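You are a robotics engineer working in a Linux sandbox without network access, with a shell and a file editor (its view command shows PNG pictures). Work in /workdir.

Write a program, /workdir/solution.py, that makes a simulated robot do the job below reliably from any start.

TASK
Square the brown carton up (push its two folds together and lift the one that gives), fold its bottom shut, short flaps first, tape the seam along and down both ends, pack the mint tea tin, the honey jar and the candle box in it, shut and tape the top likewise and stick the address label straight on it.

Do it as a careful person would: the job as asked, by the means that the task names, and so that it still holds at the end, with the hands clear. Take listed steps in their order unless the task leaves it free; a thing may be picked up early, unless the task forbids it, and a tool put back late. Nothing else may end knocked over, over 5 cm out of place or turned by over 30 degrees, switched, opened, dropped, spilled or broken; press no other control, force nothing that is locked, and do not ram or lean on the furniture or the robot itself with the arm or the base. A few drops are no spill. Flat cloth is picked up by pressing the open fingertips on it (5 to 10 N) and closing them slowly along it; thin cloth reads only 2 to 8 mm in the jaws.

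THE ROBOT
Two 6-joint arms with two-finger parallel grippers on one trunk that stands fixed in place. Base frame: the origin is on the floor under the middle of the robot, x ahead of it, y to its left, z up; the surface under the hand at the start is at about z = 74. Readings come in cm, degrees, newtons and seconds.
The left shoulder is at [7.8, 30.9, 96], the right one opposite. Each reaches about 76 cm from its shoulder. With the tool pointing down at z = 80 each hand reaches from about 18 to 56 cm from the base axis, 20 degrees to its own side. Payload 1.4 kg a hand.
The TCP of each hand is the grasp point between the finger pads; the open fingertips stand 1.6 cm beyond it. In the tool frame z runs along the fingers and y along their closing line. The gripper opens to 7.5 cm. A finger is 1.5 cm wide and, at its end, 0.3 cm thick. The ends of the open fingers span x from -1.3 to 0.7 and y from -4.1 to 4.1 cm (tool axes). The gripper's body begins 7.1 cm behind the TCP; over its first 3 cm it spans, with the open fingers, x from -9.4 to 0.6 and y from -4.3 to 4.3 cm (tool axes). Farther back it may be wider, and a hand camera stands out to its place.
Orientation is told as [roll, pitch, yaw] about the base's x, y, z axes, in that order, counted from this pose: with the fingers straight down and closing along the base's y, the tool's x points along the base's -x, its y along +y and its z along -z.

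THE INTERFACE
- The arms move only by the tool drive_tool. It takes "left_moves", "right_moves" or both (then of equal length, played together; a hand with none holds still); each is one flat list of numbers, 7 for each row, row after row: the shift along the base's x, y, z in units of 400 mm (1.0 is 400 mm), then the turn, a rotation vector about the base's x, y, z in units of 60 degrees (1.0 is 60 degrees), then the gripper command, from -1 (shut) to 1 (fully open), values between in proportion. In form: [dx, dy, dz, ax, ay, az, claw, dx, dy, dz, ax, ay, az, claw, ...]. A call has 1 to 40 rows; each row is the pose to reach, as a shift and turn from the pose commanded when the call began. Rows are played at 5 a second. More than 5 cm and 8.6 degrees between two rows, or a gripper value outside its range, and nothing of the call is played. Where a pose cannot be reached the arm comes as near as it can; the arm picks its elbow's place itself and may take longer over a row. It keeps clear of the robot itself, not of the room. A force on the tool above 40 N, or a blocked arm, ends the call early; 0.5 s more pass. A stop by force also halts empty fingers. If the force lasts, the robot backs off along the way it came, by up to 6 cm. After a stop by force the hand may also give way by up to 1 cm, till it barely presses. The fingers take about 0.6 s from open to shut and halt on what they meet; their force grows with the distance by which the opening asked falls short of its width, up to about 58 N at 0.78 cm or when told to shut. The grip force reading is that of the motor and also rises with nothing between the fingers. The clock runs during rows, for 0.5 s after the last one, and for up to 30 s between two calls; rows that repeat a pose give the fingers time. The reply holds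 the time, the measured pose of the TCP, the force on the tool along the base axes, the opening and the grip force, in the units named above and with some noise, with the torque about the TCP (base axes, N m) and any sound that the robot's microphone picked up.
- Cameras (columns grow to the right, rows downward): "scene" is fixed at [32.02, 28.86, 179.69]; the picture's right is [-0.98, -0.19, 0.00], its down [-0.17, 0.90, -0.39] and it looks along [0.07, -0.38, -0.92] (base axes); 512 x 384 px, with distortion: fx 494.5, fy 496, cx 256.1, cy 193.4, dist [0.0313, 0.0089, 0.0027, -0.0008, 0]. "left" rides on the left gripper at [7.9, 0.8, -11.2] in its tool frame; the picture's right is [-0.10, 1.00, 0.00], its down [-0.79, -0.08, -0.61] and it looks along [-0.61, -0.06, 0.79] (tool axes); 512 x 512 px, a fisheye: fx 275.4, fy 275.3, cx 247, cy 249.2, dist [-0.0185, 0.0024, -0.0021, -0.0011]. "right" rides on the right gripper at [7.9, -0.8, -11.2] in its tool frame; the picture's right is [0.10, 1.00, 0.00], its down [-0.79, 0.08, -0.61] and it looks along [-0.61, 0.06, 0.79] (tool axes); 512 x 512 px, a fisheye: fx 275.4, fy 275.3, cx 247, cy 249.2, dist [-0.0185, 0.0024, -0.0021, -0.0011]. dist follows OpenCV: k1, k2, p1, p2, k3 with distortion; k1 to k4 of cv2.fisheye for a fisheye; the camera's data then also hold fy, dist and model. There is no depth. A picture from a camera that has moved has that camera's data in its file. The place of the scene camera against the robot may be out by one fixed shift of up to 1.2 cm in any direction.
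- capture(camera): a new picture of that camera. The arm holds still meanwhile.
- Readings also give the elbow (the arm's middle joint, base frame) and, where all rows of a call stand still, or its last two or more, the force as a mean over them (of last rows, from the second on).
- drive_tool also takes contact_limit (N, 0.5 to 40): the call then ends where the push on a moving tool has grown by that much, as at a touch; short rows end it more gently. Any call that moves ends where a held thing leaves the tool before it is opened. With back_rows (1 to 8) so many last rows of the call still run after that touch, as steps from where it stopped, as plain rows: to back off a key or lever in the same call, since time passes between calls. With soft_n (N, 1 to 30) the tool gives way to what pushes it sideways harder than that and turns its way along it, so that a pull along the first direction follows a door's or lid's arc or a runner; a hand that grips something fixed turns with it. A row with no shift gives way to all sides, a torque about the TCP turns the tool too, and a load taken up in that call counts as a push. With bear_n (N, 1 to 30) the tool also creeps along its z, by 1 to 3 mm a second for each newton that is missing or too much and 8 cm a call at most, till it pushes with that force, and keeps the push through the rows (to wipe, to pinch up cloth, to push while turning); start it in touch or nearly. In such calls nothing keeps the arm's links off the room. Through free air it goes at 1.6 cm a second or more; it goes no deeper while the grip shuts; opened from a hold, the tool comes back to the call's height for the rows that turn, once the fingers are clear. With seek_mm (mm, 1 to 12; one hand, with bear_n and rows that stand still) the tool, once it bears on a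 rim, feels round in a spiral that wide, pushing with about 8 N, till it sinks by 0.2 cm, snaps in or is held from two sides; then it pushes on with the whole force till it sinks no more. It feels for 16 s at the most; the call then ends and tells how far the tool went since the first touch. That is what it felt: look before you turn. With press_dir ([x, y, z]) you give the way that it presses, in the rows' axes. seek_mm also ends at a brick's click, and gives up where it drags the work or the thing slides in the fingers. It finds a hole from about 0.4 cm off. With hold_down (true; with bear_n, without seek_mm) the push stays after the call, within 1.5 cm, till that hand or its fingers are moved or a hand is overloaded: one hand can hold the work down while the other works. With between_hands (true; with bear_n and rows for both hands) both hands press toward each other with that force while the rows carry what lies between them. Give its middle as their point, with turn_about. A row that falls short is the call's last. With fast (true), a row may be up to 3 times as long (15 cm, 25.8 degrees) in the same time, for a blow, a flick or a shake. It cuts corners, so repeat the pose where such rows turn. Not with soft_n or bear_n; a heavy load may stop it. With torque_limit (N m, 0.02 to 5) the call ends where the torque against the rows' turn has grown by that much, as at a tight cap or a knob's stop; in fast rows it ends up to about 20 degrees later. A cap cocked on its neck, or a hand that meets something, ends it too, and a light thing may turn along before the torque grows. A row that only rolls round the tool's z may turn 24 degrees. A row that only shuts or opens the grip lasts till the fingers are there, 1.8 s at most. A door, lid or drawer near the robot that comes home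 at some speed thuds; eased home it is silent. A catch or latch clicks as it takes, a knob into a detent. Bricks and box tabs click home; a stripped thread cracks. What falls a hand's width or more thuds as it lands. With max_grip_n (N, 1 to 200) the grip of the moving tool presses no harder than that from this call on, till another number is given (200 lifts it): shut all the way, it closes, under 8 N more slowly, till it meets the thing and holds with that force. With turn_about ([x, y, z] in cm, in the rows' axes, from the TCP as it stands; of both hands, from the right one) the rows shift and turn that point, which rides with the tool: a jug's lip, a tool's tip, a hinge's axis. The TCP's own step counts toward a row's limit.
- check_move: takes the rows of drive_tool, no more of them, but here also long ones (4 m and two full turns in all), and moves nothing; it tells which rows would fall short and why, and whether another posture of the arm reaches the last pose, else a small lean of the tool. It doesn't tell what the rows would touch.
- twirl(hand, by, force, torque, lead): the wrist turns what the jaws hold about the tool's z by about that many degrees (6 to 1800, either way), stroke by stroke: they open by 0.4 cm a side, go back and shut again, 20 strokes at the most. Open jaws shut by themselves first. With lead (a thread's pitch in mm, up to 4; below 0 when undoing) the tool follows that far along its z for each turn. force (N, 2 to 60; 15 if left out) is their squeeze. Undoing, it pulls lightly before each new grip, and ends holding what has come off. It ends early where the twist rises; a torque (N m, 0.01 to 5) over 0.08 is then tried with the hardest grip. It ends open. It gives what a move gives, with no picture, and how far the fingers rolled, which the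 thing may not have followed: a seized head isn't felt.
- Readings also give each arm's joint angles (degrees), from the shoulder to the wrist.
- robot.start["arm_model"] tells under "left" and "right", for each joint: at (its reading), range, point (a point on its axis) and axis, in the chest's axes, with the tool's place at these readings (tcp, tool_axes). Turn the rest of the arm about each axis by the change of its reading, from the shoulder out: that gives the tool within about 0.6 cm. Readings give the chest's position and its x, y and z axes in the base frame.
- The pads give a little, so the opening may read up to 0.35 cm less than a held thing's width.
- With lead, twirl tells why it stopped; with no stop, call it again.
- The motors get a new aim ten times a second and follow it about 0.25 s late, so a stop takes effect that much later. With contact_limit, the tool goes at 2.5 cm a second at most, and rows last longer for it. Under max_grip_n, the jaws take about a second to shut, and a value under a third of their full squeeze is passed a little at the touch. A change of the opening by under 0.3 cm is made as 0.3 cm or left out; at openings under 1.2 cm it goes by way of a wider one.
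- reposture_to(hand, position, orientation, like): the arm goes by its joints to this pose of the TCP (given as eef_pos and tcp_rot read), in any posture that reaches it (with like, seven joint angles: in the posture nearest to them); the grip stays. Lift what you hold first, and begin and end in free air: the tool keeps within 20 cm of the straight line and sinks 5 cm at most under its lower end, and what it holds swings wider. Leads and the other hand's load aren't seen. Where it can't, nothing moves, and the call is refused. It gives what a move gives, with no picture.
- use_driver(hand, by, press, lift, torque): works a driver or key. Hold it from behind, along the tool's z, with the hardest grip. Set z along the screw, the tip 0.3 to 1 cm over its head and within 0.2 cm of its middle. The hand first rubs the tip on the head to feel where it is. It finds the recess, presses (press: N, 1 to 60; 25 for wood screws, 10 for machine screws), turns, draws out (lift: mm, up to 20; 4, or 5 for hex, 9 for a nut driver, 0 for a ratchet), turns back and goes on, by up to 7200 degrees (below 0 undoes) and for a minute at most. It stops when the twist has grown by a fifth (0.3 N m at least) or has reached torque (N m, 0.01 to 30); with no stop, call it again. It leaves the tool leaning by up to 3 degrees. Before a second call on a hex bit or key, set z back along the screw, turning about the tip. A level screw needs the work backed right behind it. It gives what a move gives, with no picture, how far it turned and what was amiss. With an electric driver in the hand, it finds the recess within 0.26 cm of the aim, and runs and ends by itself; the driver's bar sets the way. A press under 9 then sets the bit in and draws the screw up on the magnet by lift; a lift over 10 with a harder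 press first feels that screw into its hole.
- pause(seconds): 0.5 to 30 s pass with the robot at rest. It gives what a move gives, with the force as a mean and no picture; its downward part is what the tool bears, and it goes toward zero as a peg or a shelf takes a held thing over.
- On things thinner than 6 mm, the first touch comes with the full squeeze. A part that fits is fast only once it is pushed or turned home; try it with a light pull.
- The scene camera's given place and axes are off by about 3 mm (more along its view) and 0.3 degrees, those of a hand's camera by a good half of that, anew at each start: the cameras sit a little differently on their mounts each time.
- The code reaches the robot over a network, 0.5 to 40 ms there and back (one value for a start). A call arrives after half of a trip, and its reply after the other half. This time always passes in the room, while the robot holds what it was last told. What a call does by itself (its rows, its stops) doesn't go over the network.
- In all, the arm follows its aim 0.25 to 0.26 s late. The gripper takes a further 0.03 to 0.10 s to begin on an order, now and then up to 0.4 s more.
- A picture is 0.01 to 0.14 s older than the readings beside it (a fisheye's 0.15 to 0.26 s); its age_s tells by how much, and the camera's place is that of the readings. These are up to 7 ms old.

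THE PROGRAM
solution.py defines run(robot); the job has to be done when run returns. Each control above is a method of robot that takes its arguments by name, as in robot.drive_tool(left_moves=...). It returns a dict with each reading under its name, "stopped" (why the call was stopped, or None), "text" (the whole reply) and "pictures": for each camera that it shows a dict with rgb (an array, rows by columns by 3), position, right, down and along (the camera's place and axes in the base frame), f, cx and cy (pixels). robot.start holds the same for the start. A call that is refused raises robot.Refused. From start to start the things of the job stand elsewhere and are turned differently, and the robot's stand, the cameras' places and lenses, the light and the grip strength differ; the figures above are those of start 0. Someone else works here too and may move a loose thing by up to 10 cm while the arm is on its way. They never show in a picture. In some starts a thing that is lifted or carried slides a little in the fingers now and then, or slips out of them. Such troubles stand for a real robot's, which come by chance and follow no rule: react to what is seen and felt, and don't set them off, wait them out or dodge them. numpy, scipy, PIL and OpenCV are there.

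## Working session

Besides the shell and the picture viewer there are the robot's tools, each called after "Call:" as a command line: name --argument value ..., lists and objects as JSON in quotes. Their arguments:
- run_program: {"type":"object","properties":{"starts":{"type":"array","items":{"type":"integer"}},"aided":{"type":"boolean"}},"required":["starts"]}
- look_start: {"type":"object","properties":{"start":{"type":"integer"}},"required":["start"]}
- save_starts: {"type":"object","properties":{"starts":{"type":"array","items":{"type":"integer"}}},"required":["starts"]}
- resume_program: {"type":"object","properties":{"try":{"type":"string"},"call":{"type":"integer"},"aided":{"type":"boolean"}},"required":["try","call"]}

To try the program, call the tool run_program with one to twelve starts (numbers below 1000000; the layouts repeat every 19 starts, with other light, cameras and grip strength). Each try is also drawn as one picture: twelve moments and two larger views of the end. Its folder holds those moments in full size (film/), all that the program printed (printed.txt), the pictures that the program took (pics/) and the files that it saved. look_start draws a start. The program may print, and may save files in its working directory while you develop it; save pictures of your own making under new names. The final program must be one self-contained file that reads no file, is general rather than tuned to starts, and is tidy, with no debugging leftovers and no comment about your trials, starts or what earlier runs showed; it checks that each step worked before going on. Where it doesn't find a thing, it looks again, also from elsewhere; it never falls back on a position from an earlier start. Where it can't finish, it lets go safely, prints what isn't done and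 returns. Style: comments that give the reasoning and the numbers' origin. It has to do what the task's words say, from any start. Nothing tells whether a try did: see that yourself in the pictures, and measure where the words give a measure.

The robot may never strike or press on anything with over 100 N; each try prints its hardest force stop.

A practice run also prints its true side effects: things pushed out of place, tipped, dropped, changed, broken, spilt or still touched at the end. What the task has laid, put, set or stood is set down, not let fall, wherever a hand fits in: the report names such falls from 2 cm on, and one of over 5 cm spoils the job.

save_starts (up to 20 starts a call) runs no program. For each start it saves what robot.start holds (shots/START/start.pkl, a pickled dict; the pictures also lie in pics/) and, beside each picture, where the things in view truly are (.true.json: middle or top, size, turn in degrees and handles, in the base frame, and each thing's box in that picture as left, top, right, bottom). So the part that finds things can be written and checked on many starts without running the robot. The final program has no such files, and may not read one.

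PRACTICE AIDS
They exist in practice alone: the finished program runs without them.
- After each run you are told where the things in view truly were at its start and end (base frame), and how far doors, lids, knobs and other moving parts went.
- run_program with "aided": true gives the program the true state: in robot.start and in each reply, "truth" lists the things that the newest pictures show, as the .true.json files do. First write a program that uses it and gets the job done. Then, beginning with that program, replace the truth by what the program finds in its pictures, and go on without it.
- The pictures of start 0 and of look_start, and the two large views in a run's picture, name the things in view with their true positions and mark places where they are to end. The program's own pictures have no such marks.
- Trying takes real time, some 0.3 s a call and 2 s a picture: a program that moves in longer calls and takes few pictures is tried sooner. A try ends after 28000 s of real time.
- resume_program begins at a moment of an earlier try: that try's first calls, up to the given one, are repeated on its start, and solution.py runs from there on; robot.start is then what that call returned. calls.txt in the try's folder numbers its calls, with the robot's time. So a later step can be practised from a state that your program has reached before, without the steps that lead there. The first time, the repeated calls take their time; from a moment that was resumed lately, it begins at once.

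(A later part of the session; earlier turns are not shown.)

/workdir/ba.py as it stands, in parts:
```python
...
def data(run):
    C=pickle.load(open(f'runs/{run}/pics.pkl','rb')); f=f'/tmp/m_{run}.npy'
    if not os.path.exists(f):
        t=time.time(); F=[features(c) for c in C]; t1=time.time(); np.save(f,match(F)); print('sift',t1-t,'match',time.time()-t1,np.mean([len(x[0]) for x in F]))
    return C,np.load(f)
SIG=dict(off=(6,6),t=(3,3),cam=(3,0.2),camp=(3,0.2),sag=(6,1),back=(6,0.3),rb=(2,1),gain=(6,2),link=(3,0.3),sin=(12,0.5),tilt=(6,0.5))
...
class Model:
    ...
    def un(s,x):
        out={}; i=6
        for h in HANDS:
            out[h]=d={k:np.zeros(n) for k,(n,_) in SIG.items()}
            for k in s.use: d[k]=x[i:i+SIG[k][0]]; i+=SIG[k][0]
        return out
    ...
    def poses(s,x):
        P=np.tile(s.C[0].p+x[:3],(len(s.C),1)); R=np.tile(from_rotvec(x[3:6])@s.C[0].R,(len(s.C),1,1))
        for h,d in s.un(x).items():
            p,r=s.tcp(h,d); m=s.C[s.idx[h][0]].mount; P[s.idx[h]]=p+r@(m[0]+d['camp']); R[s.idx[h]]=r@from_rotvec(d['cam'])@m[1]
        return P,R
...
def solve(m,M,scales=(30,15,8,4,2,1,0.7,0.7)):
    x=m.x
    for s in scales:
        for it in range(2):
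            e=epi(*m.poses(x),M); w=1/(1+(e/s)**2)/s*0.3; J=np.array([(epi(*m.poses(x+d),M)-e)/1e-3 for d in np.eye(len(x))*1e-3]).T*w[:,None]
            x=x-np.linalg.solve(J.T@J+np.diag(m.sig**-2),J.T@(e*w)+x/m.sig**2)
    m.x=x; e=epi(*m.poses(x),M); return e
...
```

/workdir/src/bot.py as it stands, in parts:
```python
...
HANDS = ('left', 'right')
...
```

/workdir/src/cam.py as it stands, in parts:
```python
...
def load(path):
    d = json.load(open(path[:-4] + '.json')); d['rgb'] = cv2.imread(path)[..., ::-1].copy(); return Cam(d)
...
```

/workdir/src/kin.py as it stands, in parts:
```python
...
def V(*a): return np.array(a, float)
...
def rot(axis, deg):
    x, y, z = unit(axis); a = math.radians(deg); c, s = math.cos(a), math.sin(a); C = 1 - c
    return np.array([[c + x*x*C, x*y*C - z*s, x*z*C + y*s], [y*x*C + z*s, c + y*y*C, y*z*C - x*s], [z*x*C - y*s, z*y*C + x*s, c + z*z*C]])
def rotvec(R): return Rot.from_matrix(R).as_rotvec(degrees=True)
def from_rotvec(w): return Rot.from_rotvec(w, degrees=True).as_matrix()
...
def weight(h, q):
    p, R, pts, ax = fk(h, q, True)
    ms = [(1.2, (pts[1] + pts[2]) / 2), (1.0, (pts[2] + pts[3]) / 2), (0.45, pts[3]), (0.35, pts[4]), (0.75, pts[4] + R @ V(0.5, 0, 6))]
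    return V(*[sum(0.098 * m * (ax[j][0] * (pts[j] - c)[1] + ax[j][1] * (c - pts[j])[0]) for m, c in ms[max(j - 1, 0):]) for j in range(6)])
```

```bash
cd /workdir && cat > ba3.py <<'EOF'
from ba import *
SIG['camp']=(3,3)
run='078_start18'
C,M=data(run); x,P1,R1,sd=pickle.load(open(f'/tmp/free_{run}.pkl','rb')); m=Model(C,['off','t','camp','cam'])
def f(x):
    P,R=m.poses(x); return np.r_[np.c_[(P-P1)/0.1,rotvec(R@R1.transpose(0,2,1))/0.15][1:].ravel(),x/m.sig]
s=least_squares(f,m.x,loss='soft_l1',f_scale=2); r=s.fun[:360].reshape(2,30,6)*V(.1,.1,.1,.15,.15,.15)
for k in np.argsort(m.Q['right'][:,0]): print(m.Q['right'][k].round(0), r[1,k], m.D['right'][k].round(0), sd[31+k,:3])
EOF
python3 ba3.py
```

```text
[-24.  31.  67.  70.  56. -39.] [ 1.3   0.16  0.01 -0.19 -0.23  0.  ] [-1.  1. -1.  1.  1. -1.] [0.25 0.29 0.3 ]
[ -23.   17.  110.   47.   53. -104.] [-0.03  0.07 -0.05  0.27  0.   -0.38] [-1.  1.  1. -1. -1. -1.] [0.27 0.32 0.28]
[-18.  -9. 116.  41.  56.  69.] [-0.29 -0.12 -0.05  0.32 -0.1  -0.09] [-1.  1. -1. -1. -1. -1.] [0.17 0.2  0.2 ]
[-17.  17.  98.  25.  38.  57.] [ 0.37 -0.11 -0.1   0.16 -0.29  0.1 ] [ 1.  1. -1. -1. -1. -1.] [0.19 0.22 0.18]
[  -6.   13.   89.   62.   70. -100.] [ 0.25  0.04 -0.04  0.33  0.03 -0.09] [-1. -1.  1.  1. -1. -1.] [0.25 0.25 0.2 ]
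[ -4. -17. 118.  69.  60. -71.] [-0.33  0.26  0.03  0.33  0.57  0.05] [ 1. -1.  1.  1.  1.  1.] [0.25 0.29 0.24]
[ -3.   4. 136.   2.  67.  46.] [ 0.08 -0.15  0.    0.13 -0.31  0.01] [-1. -1.  1. -1.  1. -1.] [0.15 0.19 0.2 ]
[ -0.  -2. 116.  70.  60.  14.] [ 0.03 -0.04  0.04  0.34  0.6   0.2 ] [ 1.  1.  1. -1. -1.  1.] [0.24 0.26 0.24]
[  2.  23.  86.  53.  44. -28.] [ 1.11  0.16 -0.27  0.28 -0.01  0.32] [ 1.  1. -1. -1. -1.  1.] [0.18 0.21 0.18]
[  2.  17. 105.  38.  58.  20.] [ 0.6  -0.05 -0.16  0.2  -0.08 -0.23] [-1.  1. -1. -1. -1.  1.] [0.17 0.2  0.17]
[  3. -17. 135.  46.  77.  79.] [ 0.3  -0.11 -0.16  0.08 -0.08 -0.1 ] [-1. -1.  1.  1. -1.  1.] [0.18 0.19 0.25]
[ 10.  20. 111.   6.  53.  69.] [ 0.55  0.11 -0.21  0.06 -0.17  0.12] [ 1.  1.  1. -1.  1.  1.] [0.16 0.2  0.17]
[ 11.   8. 138. -20. 102. -97.] [-0.01 -0.08  0.18  0.   -0.01  0.02] [-1. -1.  1. -1. -1.  1.] [0.2  0.23 0.19]
[ 25.  10. 108.  10.  91.  95.] [-0.3   0.01  0.01  0.05  0.02  0.04] [ 1.  1. -1.  1.  1.  1.] [0.15 0.17 0.16]
[ 25.  35.  75.  59.  80. -74.] [ 1.11 -0.14 -0.22  0.23  0.16 -0.02] [-1.  1. -1.  1. -1. -1.] [0.23 0.21 0.21]
[ 26.  -6. 117.  67.  90.   4.] [-0.33 -0.07  0.04 -0.48  0.26  0.31] [ 1. -1.  1. -1.  1. -1.] [0.2  0.26 0.22]
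[ 26. -14. 132.  51.  94.  70.] [-0.29 -0.03  0.06 -0.33  0.39 -0.22] [-1.  1.  1. -1. -1.  1.] [0.17 0.21 0.25]
[ 27.  33.  84.  45.  94. 100.] [ 0.71  0.12 -0.04  0.08 -0.01  0.21] [ 1.  1. -1. -1. -1.  1.] [0.18 0.18 0.18]
[ 28.   1. 128. -14.  95.  98.] [-0.29  0.18  0.21 -0.21 -0.19  0.06] [ 1. -1.  1. -1.  1.  1.] [0.15 0.18 0.18]
[ 28.   1. 125.  18.  91.  53.] [-0.28  0.11 -0.03 -0.38 -0.2  -0.16] [ 1. -1.  1. -1.  1.  1.] [0.15 0.16 0.19]
[ 35.  -8. 117.  27.  96. -17.] [-0.17  0.02  0.02 -0.24 -0.36  0.28] [ 1. -1.  1. -1.  1. -1.] [0.16 0.19 0.16]
[ 40.  25.  85.  66. 129. -58.] [-0.33 -0.07  0.17 -0.31 -0.16  0.12] [ 1. -1.  1. -1.  1. -1.] [0.22 0.21 0.19]
[ 40.  13.  93.  45. 100. -58.] [-0.09 -0.27 -0.11  0.07  0.06 -0.15] [-1.  1. -1.  1. -1. -1.] [0.21 0.19 0.17]
[ 42.  34.  87.  34. 139.  72.] [-0.42  0.07  0.12 -0.07 -0.02 -0.13] [ 1.  1. -1.  1.  1. -1.] [0.15 0.16 0.2 ]
[ 49.  -1. 121.  34. 123. -21.] [-0.22  0.04  0.04 -0.31  0.29 -0.03] [ 1.  1.  1.  1.  1. -1.] [0.16 0.21 0.19]
[ 50. -16. 123.  54. 136.  34.] [ 1.01 -0.25 -0.18 -0.47 -0.35 -0.55] [-1. -1. -1.  1.  1.  1.] [0.2  0.21 0.22]
[ 60.  24. 123. -16. 130. -42.] [-0.24  0.08  0.14  0.18 -0.13 -0.35] [ 1.  1. -1.  1.  1.  1.] [0.14 0.16 0.17]
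[  61.   31.   93.   14.  135. -103.] [ 0.1  -0.28  0.3   0.08  0.51 -0.63] [-1.  1. -1. -1.  1. -1.] [0.16 0.18 0.15]
[ 64.  18. 123.  16. 126. -84.] [-0.13  0.17  0.26  0.01 -0.29 -0.07] [ 1. -1.  1. -1. -1. -1.] [0.21 0.17 0.18]
[ 65.   1. 126.  30. 124.  27.] [ 0.14  0.05  0.05 -0.11 -0.49  0.07] [ 1. -1.  1. -1. -1. -1.] [0.18 0.21 0.23]
```

```bash
cd /workdir && cat >> ba3.py <<'EOF'
print()
d=m.un(s.x)['right']; p,R=m.tcp('right',d); pr,Rr=fk('right',m.Q['right']); obs=p-r[1,:,:3]
for k in np.argsort(np.linalg.norm(p-pr,axis=1)): print(m.Q['right'][k].round(0), 'model',(p-pr)[k], '%.1f'%np.linalg.norm((p-pr)[k]),'obs',(obs-pr)[k],'%.1f'%np.linalg.norm((obs-pr)[k]), pr[k].round(0))
EOF
python3 ba3.py | tail -30
```

```text
[  2.  23.  86.  53.  44. -28.] model [-0.19 -0.05 -0.64] 0.7 obs [-1.3  -0.21 -0.37] 1.4 [ 46. -18.  97.]
[ -0.  -2. 116.  70.  60.  14.] model [-0.07  0.04  0.75] 0.8 obs [-0.1   0.08  0.72] 0.7 [ 26. -21.  97.]
[  2.  17. 105.  38.  58.  20.] model [-0.34 -0.1  -0.77] 0.8 obs [-0.94 -0.05 -0.61] 1.1 [ 43. -19.  92.]
[ -4. -17. 118.  69.  60. -71.] model [-0.58  0.54 -0.86] 1.2 obs [-0.25  0.28 -0.89] 1.0 [ 28. -27.  99.]
[  3. -17. 135.  46.  77.  79.] model [-0.64 -0.01 -1.27] 1.4 obs [-0.94  0.1  -1.1 ] 1.5 [ 30. -21.  93.]
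[-24.  31.  67.  70.  56. -39.] model [ 0.09  1.84 -0.47] 1.9 obs [-1.21  1.68 -0.48] 2.1 [ 47. -41.  98.]
[ 26.  -6. 117.  67.  90.   4.] model [-0.51 -1.83  0.16] 1.9 obs [-0.18 -1.76  0.12] 1.8 [ 24. -21.  95.]
[  -6.   13.   89.   62.   70. -100.] model [-0.56  0.75 -1.75] 2.0 obs [-0.81  0.71 -1.7 ] 2.0 [ 47. -32.  99.]
[-17.  17.  98.  25.  38.  57.] model [ 0.96  0.7  -1.64] 2.0 obs [ 0.59  0.81 -1.54] 1.8 [ 51. -28. 103.]
[ -23.   17.  110.   47.   53. -104.] model [ 0.17  1.85 -0.86] 2.0 obs [ 0.2   1.78 -0.81] 2.0 [ 42. -38.  88.]
[ 25.  35.  75.  59.  80. -74.] model [-0.58 -1.66 -1.11] 2.1 obs [-1.69 -1.52 -0.9 ] 2.4 [ 48. -12.  91.]
[-18.  -9. 116.  41.  56.  69.] model [ 0.39  1.11 -1.81] 2.2 obs [ 0.68  1.23 -1.76] 2.3 [ 40. -28. 104.]
[ 26. -14. 132.  51.  94.  70.] model [-0.74 -1.9  -1.01] 2.3 obs [-0.45 -1.88 -1.06] 2.2 [ 25. -17.  91.]
[ -3.   4. 136.   2.  67.  46.] model [-0.13  0.29 -2.35] 2.4 obs [-0.22  0.44 -2.36] 2.4 [ 42. -22.  89.]
[ 10.  20. 111.   6.  53.  69.] model [ 0.43 -0.58 -2.31] 2.4 obs [-0.11 -0.7  -2.1 ] 2.2 [48. -9. 95.]
[ 40.  25.  85.  66. 129. -58.] model [ 0.92 -2.2  -0.9 ] 2.5 obs [ 1.25 -2.13 -1.07] 2.7 [ 43. -17.  99.]
[ 27.  33.  84.  45.  94. 100.] model [-0.64 -1.79 -1.87] 2.7 obs [-1.35 -1.91 -1.83] 3.0 [48. -5. 90.]
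[ 28.   1. 125.  18.  91.  53.] model [-0.33 -1.89 -2.66] 3.3 obs [-0.06 -2.   -2.63] 3.3 [38. -9. 92.]
[ 40.  13.  93.  45. 100. -58.] model [ 0.27 -2.48 -2.33] 3.4 obs [ 0.36 -2.22 -2.23] 3.2 [43. -8. 99.]
[ 42.  34.  87.  34. 139.  72.] model [ 0.42 -2.58 -2.25] 3.4 obs [ 0.85 -2.64 -2.37] 3.6 [48. -5. 90.]
[ 49.  -1. 121.  34. 123. -21.] model [ 0.91 -2.88 -1.87] 3.6 obs [ 1.13 -2.93 -1.92] 3.7 [ 34. -14.  95.]
[ 50. -16. 123.  54. 136.  34.] model [ 0.8  -3.13 -1.58] 3.6 obs [-0.21 -2.88 -1.4 ] 3.2 [ 29. -19.  99.]
[ 35.  -8. 117.  27.  96. -17.] model [ 0.19 -2.16 -3.11] 3.8 obs [ 0.36 -2.18 -3.13] 3.8 [ 38. -11. 100.]
[ 64.  18. 123.  16. 126. -84.] model [ 1.98 -2.88 -2.33] 4.2 obs [ 2.11 -3.05 -2.59] 4.5 [34. -2. 89.]
[ 25.  10. 108.  10.  91.  95.] model [ 0.39 -1.17 -4.04] 4.2 obs [ 0.7  -1.18 -4.05] 4.3 [ 50.  -5. 101.]
[ 60.  24. 123. -16. 130. -42.] model [ 2.12 -2.37 -3.04] 4.4 obs [ 2.36 -2.45 -3.19] 4.7 [38.  1. 88.]
[  61.   31.   93.   14.  135. -103.] model [ 2.44 -1.79 -3.22] 4.4 obs [ 2.34 -1.51 -3.52] 4.5 [44.  7. 99.]
[ 11.   8. 138. -20. 102. -97.] model [ 1.26 -0.2  -4.23] 4.4 obs [ 1.27 -0.12 -4.41] 4.6 [ 50. -29.  92.]
[ 65.   1. 126.  30. 124.  27.] model [ 1.45 -3.95 -1.77] 4.6 obs [ 1.31 -4.   -1.82] 4.6 [26. -5. 90.]
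[ 28.   1. 128. -14.  95.  98.] model [ 1.21 -0.91 -4.81] 5.0 obs [ 1.5  -1.08 -5.02] 5.4 [ 46.  -5. 102.]
```

```bash
cd /workdir && cat >> ba3.py <<'EOF'
print()
for k in range(30): print(m.Q['right'][k].round(0), r[1,k,:3], pr[k].round(0), Rr[k][:,2], (C[31+k].cmdq-C[31+k].q).round(1))
EOF
python3 ba3.py | tail -30
```

```text
[ -0.  -2. 116.  70.  60.  14.] [ 0.03 -0.04  0.04] [ 26. -21.  97.] [-0.06  0.49 -0.87] [ 0.4  0.8  0.6 -0.2 -1.1  0.8]
[ 26.  -6. 117.  67.  90.   4.] [-0.33 -0.07  0.04] [ 24. -21.  95.] [ 0.02  0.02 -1.  ] [ 0.6 -0.8  0.7 -0.6  0.7 -0.6]
[  2.  17. 105.  38.  58.  20.] [ 0.6  -0.05 -0.16] [ 43. -19.  92.] [ 0.27  0.53 -0.8 ] [-0.3  1.1 -1.2 -0.3 -0.9  0.6]
[ 28.   1. 125.  18.  91.  53.] [-0.28  0.11 -0.03] [38. -9. 92.] [ 0.52  0.26 -0.81] [ 0.3 -1.1  0.7 -0.5  0.8  0.8]
[  3. -17. 135.  46.  77.  79.] [ 0.3  -0.11 -0.16] [ 30. -21.  93.] [ 0.26  0.24 -0.94] [-0.4 -0.5  0.2  1.  -0.9  0.6]
[-18.  -9. 116.  41.  56.  69.] [-0.29 -0.12 -0.05] [ 40. -28. 104.] [ 0.59  0.4  -0.7 ] [-0.3  0.8 -1.2 -0.3 -1.2 -0.6]
[-17.  17.  98.  25.  38.  57.] [ 0.37 -0.11 -0.1 ] [ 51. -28. 103.] [ 0.61  0.63 -0.47] [-0.2  1.  -1.6 -0.6 -0.9 -0.6]
[ 10.  20. 111.   6.  53.  69.] [ 0.55  0.11 -0.21] [48. -9. 95.] [ 0.42  0.69 -0.58] [ 0.1  1.1  0.9 -1.   0.9  0.6]
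[ -3.   4. 136.   2.  67.  46.] [ 0.08 -0.15  0.  ] [ 42. -22.  89.] [ 0.59  0.36 -0.72] [-0.3 -1.1  0.7 -0.8  0.8 -0.7]
[ 25.  10. 108.  10.  91.  95.] [-0.3   0.01  0.01] [ 50.  -5. 101.] [ 0.71  0.31 -0.63] [ 0.4  0.7 -0.1  0.1  0.9  0.7]
[ 28.   1. 128. -14.  95.  98.] [-0.29  0.18  0.21] [ 46.  -5. 102.] [ 0.84  0.34 -0.43] [ 0.3 -1.4  1.1 -1.1  0.5  0.7]
[ 42.  34.  87.  34. 139.  72.] [-0.42  0.07  0.12] [48. -5. 90.] [ 0.7  -0.38 -0.6 ] [ 0.3  1.3 -1.1  0.8  1.2 -0.7]
[ 65.   1. 126.  30. 124.  27.] [0.14 0.05 0.05] [26. -5. 90.] [ 0.64  0.07 -0.76] [ 0.4 -1.   0.7 -0.9 -0.7 -0.6]
[ 50. -16. 123.  54. 136.  34.] [ 1.01 -0.25 -0.18] [ 29. -19.  99.] [ 0.7  -0.29 -0.65] [-0.4 -0.2 -0.8  0.4  1.3  0.6]
[ 26. -14. 132.  51.  94.  70.] [-0.29 -0.03  0.06] [ 25. -17.  91.] [ 0.2   0.02 -0.98] [-0.6  0.5  0.5  0.6 -0.7  0.2]
[ 27.  33.  84.  45.  94. 100.] [ 0.71  0.12 -0.04] [48. -5. 90.] [ 0.31  0.09 -0.95] [ 0.4  0.7 -0.9  0.2 -0.5  0.5]
[ 35.  -8. 117.  27.  96. -17.] [-0.17  0.02  0.02] [ 38. -11. 100.] [ 0.62  0.31 -0.72] [ 0.4 -1.1  0.7 -0.7 -0.3 -0.6]
[ 49.  -1. 121.  34. 123. -21.] [-0.22  0.04  0.04] [ 34. -14.  95.] [ 0.65 -0.08 -0.76] [ 0.6  0.9  0.5  0.6  1.1 -0.6]
[ 40.  13.  93.  45. 100. -58.] [-0.09 -0.27 -0.11] [43. -8. 99.] [ 0.47  0.17 -0.87] [-0.5  1.  -1.2  0.8 -0.9 -0.8]
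[ 25.  35.  75.  59.  80. -74.] [ 1.11 -0.14 -0.22] [ 48. -12.  91.] [ 0.09  0.24 -0.97] [-0.1  1.  -0.8  0.4 -0.7 -0.8]
[  -6.   13.   89.   62.   70. -100.] [ 0.25  0.04 -0.04] [ 47. -32.  99.] [ 0.29  0.31 -0.9 ] [-0.2 -1.   0.7  0.2 -0.9 -0.6]
[ -23.   17.  110.   47.   53. -104.] [-0.03  0.07 -0.05] [ 42. -38.  88.] [ 0.32  0.52 -0.79] [-0.2  0.6  1.  -1.1 -1.1 -0.3]
[ -4. -17. 118.  69.  60. -71.] [-0.33  0.26  0.03] [ 28. -27.  99.] [ 0.18  0.49 -0.85] [ 0.8 -0.7  0.7  0.4  1.   1. ]
[  2.  23.  86.  53.  44. -28.] [ 1.11  0.16 -0.27] [ 46. -18.  97.] [ 0.19  0.72 -0.67] [ 0.6  1.1 -1.3 -0.6 -1.   1.2]
[-24.  31.  67.  70.  56. -39.] [1.3  0.16 0.01] [ 47. -41.  98.] [ 0.38  0.43 -0.82] [ 0.1  1.3 -1.1  0.4  0.9 -0.5]
[ 40.  25.  85.  66. 129. -58.] [-0.33 -0.07  0.17] [ 43. -17.  99.] [ 0.45 -0.45 -0.77] [-0.  -1.3  0.4 -0.6  1.  -0.8]
[ 64.  18. 123.  16. 126. -84.] [-0.13  0.17  0.26] [34. -2. 89.] [ 0.67  0.03 -0.74] [ 0.3 -1.5  0.8 -1.  -1.  -0.8]
[  61.   31.   93.   14.  135. -103.] [ 0.1  -0.28  0.3 ] [44.  7. 99.] [ 0.85  0.07 -0.51] [-0.2  1.1 -0.5 -0.4  1.1 -0.8]
[ 11.   8. 138. -20. 102. -97.] [-0.01 -0.08  0.18] [ 50. -29.  92.] [ 0.82 -0.06 -0.57] [-0.1 -0.9  0.4 -1.2 -0.5  0.5]
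[ 60.  24. 123. -16. 130. -42.] [-0.24  0.08  0.14] [38.  1. 88.] [ 0.84  0.18 -0.51] [-0.1  1.4 -1.3 -1.   0.8  0.3]
```

```bash
cd /workdir && cat >> ba3.py <<'EOF'
print()
e1=epi(P1,R1,M); e0=epi(*m.poses(s.x),M)
for k in range(30):
    i=31+k; sel=(M[:,0]==i)|(M[:,1]==i); print(k+1, r[1,k,:3], C[i].mount[0], sel.sum(), (abs(e0[sel])<1).mean().round(2), (abs(e1[sel])<1).mean().round(2), (pr[k]+Rr[k]@C[i].mount[0]-C[i].p), weight('right',m.Q['right'][k]))
EOF
python3 ba3.py | tail -30
```

```text
1 [ 0.03 -0.04  0.04] [  8.01  -0.74 -11.02] 1495 0.26 0.54 [0. 0. 0.] [ 0.    4.62  4.86 -0.12  0.22 -0.02]
2 [-0.33 -0.07  0.04] [  8.    -0.73 -11.02] 1555 0.18 0.45 [0. 0. 0.] [ 0.    4.19  5.01 -0.01  0.01 -0.  ]
3 [ 0.6  -0.05 -0.16] [  7.98  -0.76 -11.04] 2379 0.26 0.66 [0. 0. 0.] [ 0.    7.61  5.16  0.36  0.23 -0.02]
4 [-0.28  0.11 -0.03] [  8.    -0.69 -11.01] 2381 0.41 0.65 [0. 0. 0.] [ 0.    5.56  5.4   0.71  0.02 -0.02]
5 [ 0.3  -0.11 -0.16] [  7.99  -0.73 -11.03] 3088 0.43 0.7 [0. 0. 0.] [ 0.    2.83  5.24  0.33  0.13 -0.01]
6 [-0.29 -0.12 -0.05] [  7.97  -0.73 -11.04] 5613 0.5 0.79 [0. 0. 0.] [ 0.    4.37  5.65  0.59  0.23 -0.02]
7 [ 0.37 -0.11 -0.1 ] [  7.98  -0.74 -11.06] 4857 0.32 0.76 [0. 0. 0.] [ 0.    8.    5.63  0.66  0.28 -0.03]
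8 [ 0.55  0.11 -0.21] [  8.01  -0.74 -11.01] 3160 0.44 0.7 [0. 0. 0.] [ 0.    8.08  5.24  0.76  0.22 -0.03]
9 [ 0.08 -0.15  0.  ] [  7.99  -0.73 -11.02] 4252 0.42 0.78 [0. 0. 0.] [ 0.    5.37  4.83  0.72  0.16 -0.02]
10 [-0.3   0.01  0.01] [  8.    -0.75 -11.04] 4234 0.41 0.73 [0. 0. 0.] [ 0.    7.3   5.87  0.97  0.02 -0.03]
11 [-0.29  0.18  0.21] [  7.99  -0.74 -11.  ] 4007 0.38 0.74 [0. 0. 0.] [ 0.    5.83  5.69  1.12 -0.   -0.03]
12 [-0.42  0.07  0.12] [  7.97  -0.74 -11.05] 3473 0.39 0.7 [0. 0. 0.] [ 0.    9.85  5.27  0.45 -0.28 -0.01]
13 [0.14 0.05 0.05] [  7.98  -0.74 -11.03] 3713 0.22 0.75 [0. 0. 0.] [ 0.    5.26  5.1   0.44 -0.21  0.01]
14 [ 1.01 -0.25 -0.18] [  7.97  -0.73 -11.06] 2548 0.1 0.62 [0. 0. 0.] [ 0.    3.11  5.4   0.34 -0.29  0.01]
15 [-0.29 -0.03  0.06] [  7.98  -0.76 -11.05] 3263 0.23 0.7 [0. 0. 0.] [ 0.    3.17  5.12  0.22  0.   -0.01]
16 [ 0.71  0.12 -0.04] [  7.99  -0.75 -11.01] 3418 0.21 0.65 [0. 0. 0.] [ 0.    9.76  5.34  0.4   0.01 -0.01]
17 [-0.17  0.02  0.02] [  7.97  -0.76 -11.03] 6264 0.46 0.79 [0. 0. 0.] [ 0.    4.8   5.88  0.83 -0.04  0.01]
18 [-0.22  0.04  0.04] [  7.97  -0.72 -11.08] 4959 0.31 0.8 [0. 0. 0.] [ 0.    5.18  5.34  0.48 -0.23  0.02]
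19 [-0.09 -0.27 -0.11] [  7.98  -0.72 -11.06] 3611 0.29 0.71 [0. 0. 0.] [ 0.    7.52  5.62  0.56 -0.09  0.02]
20 [ 1.11 -0.14 -0.22] [  7.99  -0.76 -11.05] 1722 0.16 0.54 [0. 0. 0.] [0.   9.9  5.26 0.23 0.04 0.  ]
21 [ 0.25  0.04 -0.04] [  8.02  -0.76 -11.04] 3265 0.35 0.66 [0. 0. 0.] [0.   7.25 5.4  0.34 0.11 0.01]
22 [-0.03  0.07 -0.05] [  7.97  -0.74 -11.02] 1979 0.38 0.63 [0. 0. 0.] [0.   7.21 4.79 0.13 0.24 0.01]
23 [-0.33  0.26  0.03] [  7.99  -0.76 -11.03] 3707 0.22 0.77 [0. 0. 0.] [ 0.    2.85  5.25  0.19  0.19 -0.  ]
24 [ 1.11  0.16 -0.27] [  7.96  -0.74 -11.04] 4507 0.3 0.69 [0. 0. 0.] [ 0.    8.57  5.35  0.31  0.29 -0.02]
25 [1.3  0.16 0.01] [  7.97  -0.75 -11.02] 2238 0.13 0.65 [0. 0. 0.] [ 0.    9.46  5.25  0.21  0.22 -0.01]
26 [-0.33 -0.07  0.17] [  8.    -0.76 -11.04] 4403 0.41 0.7 [0. 0. 0.] [ 0.    8.5   5.1   0.06 -0.3   0.01]
27 [-0.13  0.17  0.26] [  7.99  -0.72 -11.05] 1577 0.24 0.55 [0. 0. 0.] [ 0.    7.01  4.47  0.44 -0.27  0.02]
28 [ 0.1  -0.28  0.3 ] [  7.98  -0.74 -11.03] 3890 0.27 0.71 [0. 0. 0.] [ 0.    9.7   5.51  0.74 -0.25  0.02]
29 [-0.01 -0.08  0.18] [  8.    -0.75 -11.05] 4071 0.4 0.65 [0. 0. 0.] [ 0.    5.9   4.76  1.   -0.08  0.03]
30 [-0.24  0.08  0.14] [  8.01  -0.72 -11.03] 4048 0.38 0.72 [0. 0. 0.] [ 0.    7.85  4.47  0.82 -0.2   0.03]
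```

```bash
cd /workdir && cat > ba4.py <<'EOF'
from ba import *
for run in ('078_start18','078_start1','078_start7','078_start12'):
  C,M=data(run); x,P1,R1,sd=pickle.load(open(f'/tmp/free_{run}.pkl','rb'))
  for h in HANDS:
    I=[i for i,c in enumerate(C) if c.name==h]; Q=np.array([C[i].q for i in I]); pr,Rr=fk(h,Q); m=C[I[0]].mount; G=np.array([weight(h,q) for q in Q]); D=np.array([C[i].dirs for i in I])
    out=[]
    for kind in ('after','before','both'):
        def f(x):
            q=ik(h,pr+x[6:9],Rr)[0] if kind!='after' else Q
            p,R=fk(h,q+x[:6]+x[18:24]*G+x[24:30]*D); p=p+(x[6:9] if kind=='after' else 0)+x[15:18]*(1 if kind=='both' else 0.1)
            return np.r_[np.c_[(p+R@(m[0]+x[9:12])-P1[I])/0.1,rotvec(R@from_rotvec(x[12:15])@m[1]@R1[I].transpose(0,2,1))/0.15].ravel(),x[:18]/3,x[18:]/0.5]
        s=least_squares(f,np.zeros(30),loss='soft_l1',f_scale=2); v=s.fun[:180].reshape(30,6)
        out.append('%s %.2f/%.2f'%(kind,np.sqrt((v[:,:3]**2).sum(1).mean())*.1,np.sqrt((v[:,3:]**2).sum(1).mean())*.15))
    print(run,h,*out,s.x[:6],s.x[6:9],s.x[15:18],s.x[9:12])
EOF
python3 ba4.py; sed -n 1,40p runs/078_start18/calls.txt | cut -c1-200 | head -8; ls runs/078_start18/pics | head -5
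```

```text
078_start18 left after 0.17/0.24 before 0.17/0.24 both 0.16/0.20 [-0.02  0.47 -0.33  1.89  0.39 -1.49] [-4.73 -0.16  1.1 ] [ 5.06  0.46 -0.64] [ 0.01  0.5  -0.24]
078_start18 right after 0.52/0.31 before 0.51/0.32 both 0.51/0.31 [ 0.06 -0.7   0.74 10.78 -2.26 -0.93] [ 1.2  -0.   -2.36] [ 2.46 -0.44  1.22] [-0.02 -0.24 -0.49]
078_start1 left after 0.15/0.16 before 0.15/0.16 both 0.15/0.15 [-0.17  0.61  0.11  2.13 -0.71  0.41] [-0.91 -0.16  2.72] [ 1.69  0.43 -1.65] [-0.12  0.19  0.3 ]
078_start1 right after 0.12/0.16 before 0.12/0.17 both 0.12/0.16 [ 0.34  0.68 -0.61  4.37  1.89  0.32] [ 0.53  0.48 -0.04] [ 0.97 -0.36  0.85] [ 0.03 -0.   -0.08]
078_start7 left after 0.16/0.15 before 0.16/0.15 both 0.15/0.15 [-0.47  0.69 -0.39  2.28 -1.04 -0.67] [-0.21 -0.99  1.01] [ 0.4   1.56 -0.81] [-0.14  0.33  0.18]
078_start7 right after 0.10/0.17 before 0.10/0.18 both 0.10/0.17 [ 0.14  0.17 -0.51  4.58 -0.54  0.54] [ 0.08  0.03 -0.48] [1.22 0.05 0.08] [ 0.08  0.27 -0.32]
078_start12 left after 0.13/0.15 before 0.12/0.16 both 0.13/0.15 [ 0.48 -0.21  0.19 -2.4   1.87 -2.11] [ 0.29 -0.97  1.32] [-0.81  1.23 -0.18] [-0.24  0.58  0.02]
078_start12 right after 0.12/0.13 before 0.12/0.12 both 0.12/0.12 [ 0.39 -0.34 -0.29  0.93  1.66  1.41] [0.01 1.29 0.4 ] [ 0.51 -0.8   0.29] [ 0.25  0.3  -0.3 ]
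1 2.1 s drive_tool
2 5.2 s drive_tool
3 5.2 s capture
4 7.6 s drive_tool
5 8.5 s drive_tool
6 8.5 s capture
7 10.3 s drive_tool
8 11.2 s drive_tool
000_left.json
000_left.png
000_right.json
000_right.png
000_scene.json
```

```bash
cd /workdir && cat > ba5.py <<'EOF'
from ba import *
SIG['camp']=(3,0.25)
rng=np.random.default_rng(0)
W=rng.uniform((-30,-10,40,-50,30,-110),(70,70,140,80,150,110),(6000,6))
def tips(m,h):
    d=m.un(m.x)[h]; p,R=fk(h,W+d['off']); p0=fk(h,W)[0]; ok=(p0[:,2]>75)&(p0[:,2]<97)&(p0[:,0]>22)&(p0[:,0]<55)&(p0[:,1]*SIDE[h]>-25); return (p+d['t'])[ok]
for run in ('078_start18','078_start1','078_start7','078_start12'):
    C,M=data(run); full=Model(C,['off','t','cam','camp']); solve(full,M[::8]); ref=np.vstack([tips(full,h) for h in HANDS]); out=[]
    for step in (5,4,3,2):
        r=[]
        for o in range(2):
            keep=[0]+list(range(1+o,61,step)); idx=np.full(61,-1); idx[keep]=np.arange(len(keep)); S=M[(idx[M[:,0].astype(int)]>=0)&(idx[M[:,1].astype(int)]>=0)].copy(); S[:,:2]=idx[S[:,:2].astype(int)]
            m=Model([C[i] for i in keep],full.use); solve(m,S[::max(1,len(S)//8000)]); d=np.vstack([tips(m,h) for h in HANDS])-ref
            r.append('%.2f(%.2f)'%(np.linalg.norm(d-d.mean(0),axis=1).mean(),np.linalg.norm(d.mean(0))))
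        out.append(f'n={30//step}: '+' '.join(r))
    print(run,' | '.join(out))
EOF
python3 ba5.py
```

```text
078_start18 n=6: 0.87(0.74) 0.27(0.27) | n=7: 0.51(1.21) 0.64(0.23) | n=10: 0.44(0.96) 0.38(0.17) | n=15: 0.30(0.46) 0.30(0.56)
078_start1 n=6: 0.19(0.28) 0.27(0.35) | n=7: 0.17(0.16) 0.27(0.24) | n=10: 0.15(0.12) 0.15(0.30) | n=15: 0.14(0.20) 0.13(0.22)
078_start7 n=6: 0.25(0.64) 0.23(0.42) | n=7: 0.25(0.49) 0.23(1.14) | n=10: 0.31(0.47) 0.15(0.20) | n=15: 0.10(0.18) 0.12(0.11)
078_start12 n=6: 0.25(0.30) 0.26(0.19) | n=7: 0.25(0.74) 0.40(0.34) | n=10: 0.18(0.65) 0.14(0.25) | n=15: 0.17(0.27) 0.09(0.18)
```

```bash
cd /workdir && python3 - <<'EOF'
import sys,pickle; sys.path.insert(0,'src')
from bot import *
def dump(run,base=None):
    P=pickle.load(open(f'runs/{run}/pics.pkl','rb')); T={}
    for c in P: T.update(c.truth)
    t=T['brown carton']; R=rot(Z,t['yaw']); C=V(*t['centre'])
    for k,v in sorted(T.items()):
        print(f'{k:20}', ((V(*v['centre'])-C)@R+V(0,0,C[2])) if 'wall' in k or 'flap' in k or 'carton' in k else v['centre'], v.get('size'), {a:b for a,b in v.items() if a in('foot_top_z','now','handles','yaw')}, (V(*v['hinge'])-C)@R if 'hinge' in v else '')
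    print([k for k in T['left wall']])
dump('078_start18'); print()
P=pickle.load(open('runs/076_start18/pics.pkl','rb')); T={}
for c in P: T.update(c.truth)
t=T['brown carton']; R=rot(Z,t['yaw']); C=V(*t['centre'])
for k,v in sorted(T.items()):
    if 'wall' in k or 'flap' in k or 'carton' in k: print(f'{k:20}', (V(*v['centre'])-C)@R+V(0,0,C[2]), v.get('size'), v.get('foot_top_z'), v.get('now'))
EOF
```

```text
address label        [49.4, 17.0, 81.5] [7.6, 11.4, 0.0] {'yaw': -90.0, 'foot_top_z': [81.4, 81.6]} 
back bottom flap     [15.   -8.74 75.1 ] None {'handles': [[30.6, -27.6, 75.1]], 'now': 0.0} 
back top flap        [15.1   8.52 75.1 ] None {'handles': [[53.5, -22.1, 75.1]], 'now': 0.0} 
back wall            [15.05 -0.11 75.1 ] None {'now': 178.0} 
brown carton         [ 0.   0.  74.2] [22.0, 9.6, 0.4] {'yaw': -85.0, 'foot_top_z': [74.0, 74.3]} 
candle box           [31.5, 9.6, 77.1] [9.0, 4.6, 5.0] {'yaw': 0.0, 'foot_top_z': [74.6, 79.6]} 
front bottom flap    [-0.05 -8.63 74.2 ] None {'handles': [[28.9, -5.5, 74.2]], 'now': 0.0} 
front top flap       [ 0.05  8.63 74.2 ] None {'handles': [[52.3, -7.2, 74.2]], 'now': 0.0} 
gift tray            [31.5, 17.0, 74.7] [22.0, 14.0, 1.4] {'yaw': -90.0, 'foot_top_z': [74.0, 75.4]} 
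honey jar            [31.5, 17.0, 77.8] [5.0, 5.0, 6.4] {'yaw': -90.0, 'foot_top_z': [74.6, 81.0]} Traceback (most recent call last):
  File "<stdin>", line 10, in <module>
  File "<stdin>", line 8, in dump
KeyError: 'centre'
```

```bash
cd /workdir && cat > /tmp/d.py <<'EOF'
import sys,pickle; sys.path.insert(0,'/workdir/src')
from bot import *
for run,skip in (('078_start18',0),('076_start18',1)):
    P=pickle.load(open(f'/workdir/runs/{run}/pics.pkl','rb')); T={}
    for c in P: T.update(c.truth)
    t=T['brown carton']; R=rot(Z,t['yaw']); C=V(*t['centre'])
    for k,v in sorted(T.items()):
        if 'centre' not in v: print(k,v); continue
        part='wall' in k or 'flap' in k
        if part or not skip: print(f'{k:18}', ((V(*v['centre'])-C)@R+V(0,0,C[2])) if part else v['centre'], v.get('size',''), v.get('now',''), *[(a,(V(*v[a])-C)@R+V(0,0,C[2])) for a in v if a in ('pivot','hinge','point','axis_point')])
    print(T['left wall'])
EOF
python3 /tmp/d.py | tail -n +10
```

```text
honey jar          [31.5, 17.0, 77.8] [5.0, 5.0, 6.4] 
inside {'name': 'brown carton inside', 'top': [36.5, -8.5, 81.8], 'size': [20.8, 13.8], 'yaw': -85.0}
label feeder       [52.0, 17.0, 77.7] [12.0, 11.8, 7.5] 
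leaflet            [69.0, -15.0, 87.3] [42.0, 19.3, 26.5] 
left bottom flap   [-3.53 -8.22 74.8 ]  0.0 ('pivot', array([-3.5 , -4.41, 74.8 ]))
left top flap      [-3.39  8.33 74.8 ]  0.0 ('pivot', array([-3.43,  4.42, 74.8 ]))
left wall          [-3.51  0.01 74.8 ]  2.0 ('pivot', array([ 4.01, -0.05, 74.9 ]))
mint tea tin       [31.5, 24.4, 78.0] [5.0, 5.0, 6.8] 
red tape gun       [40.6, -50.0, 76.9] [30.7, 12.5, 5.8] 
right bottom flap  [18.44 -8.34 74.4 ]  -0.0 ('pivot', array([18.48, -4.53, 74.4 ]))
right top flap     [18.58  8.11 74.4 ]  -0.0 ('pivot', array([18.55,  4.3 , 74.4 ]))
right wall         [18.56 -0.12 74.4 ]  2.0 ('pivot', array([11.04, -0.06, 74.3 ]))
{'name': 'brown carton left wall', 'centre': [40.4, -4.6, 74.8], 'moves': 'turns', 'axis': [-1.0, -0.08, 0.0], 'pivot': [41.0, -12.1, 74.9], 'now': 2.0, 'shut_open': [90.0, 0.0]}
back bottom flap   [  0.62 -11.49  74.2 ]  90.0 ('pivot', array([  0.55, -15.31,  74.2 ]))
back top flap      [  0.62 -11.49  83.8 ]  90.3 ('pivot', array([  0.55, -15.31,  83.8 ]))
back wall          [  0.55 -15.31  79.  ]  92.5 ('pivot', array([ 11.6 , -15.27,  79.  ]))
front bottom flap  [ 0.05 -3.77 74.2 ]  90.0 ('pivot', array([ 0. ,  0. , 74.2]))
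front top flap     [ 0.05 -3.77 83.8 ]  90.3 ('pivot', array([ 0. ,  0. , 83.8]))
left top flap      [-7.05 -7.47 83.4 ]  90.0 ('pivot', array([-10.85,  -7.62,  83.4 ]))
left wall          [-10.85  -7.62  79.  ]  87.5 ('pivot', array([-10.39, -15.08,  79.  ]))
right bottom flap  [ 7.69 -7.88 74.5 ]  89.7 ('pivot', array([11.49, -7.73, 74.6 ]))
right top flap     [ 7.69 -7.88 83.1 ]  95.1 ('pivot', array([11.49, -7.73, 83.4 ]))
right wall         [11.49 -7.73 79.  ]  87.5 ('pivot', array([11.04, -0.27, 79.  ]))
{'name': 'brown carton left wall', 'centre': [34.5, -4.2, 79.0], 'moves': 'turns', 'axis': [0.0, 0.0, -1.0], 'pivot': [27.7, -7.3, 79.0], 'now': 87.5, 'shut_open': [90.0, 0.0]}
```

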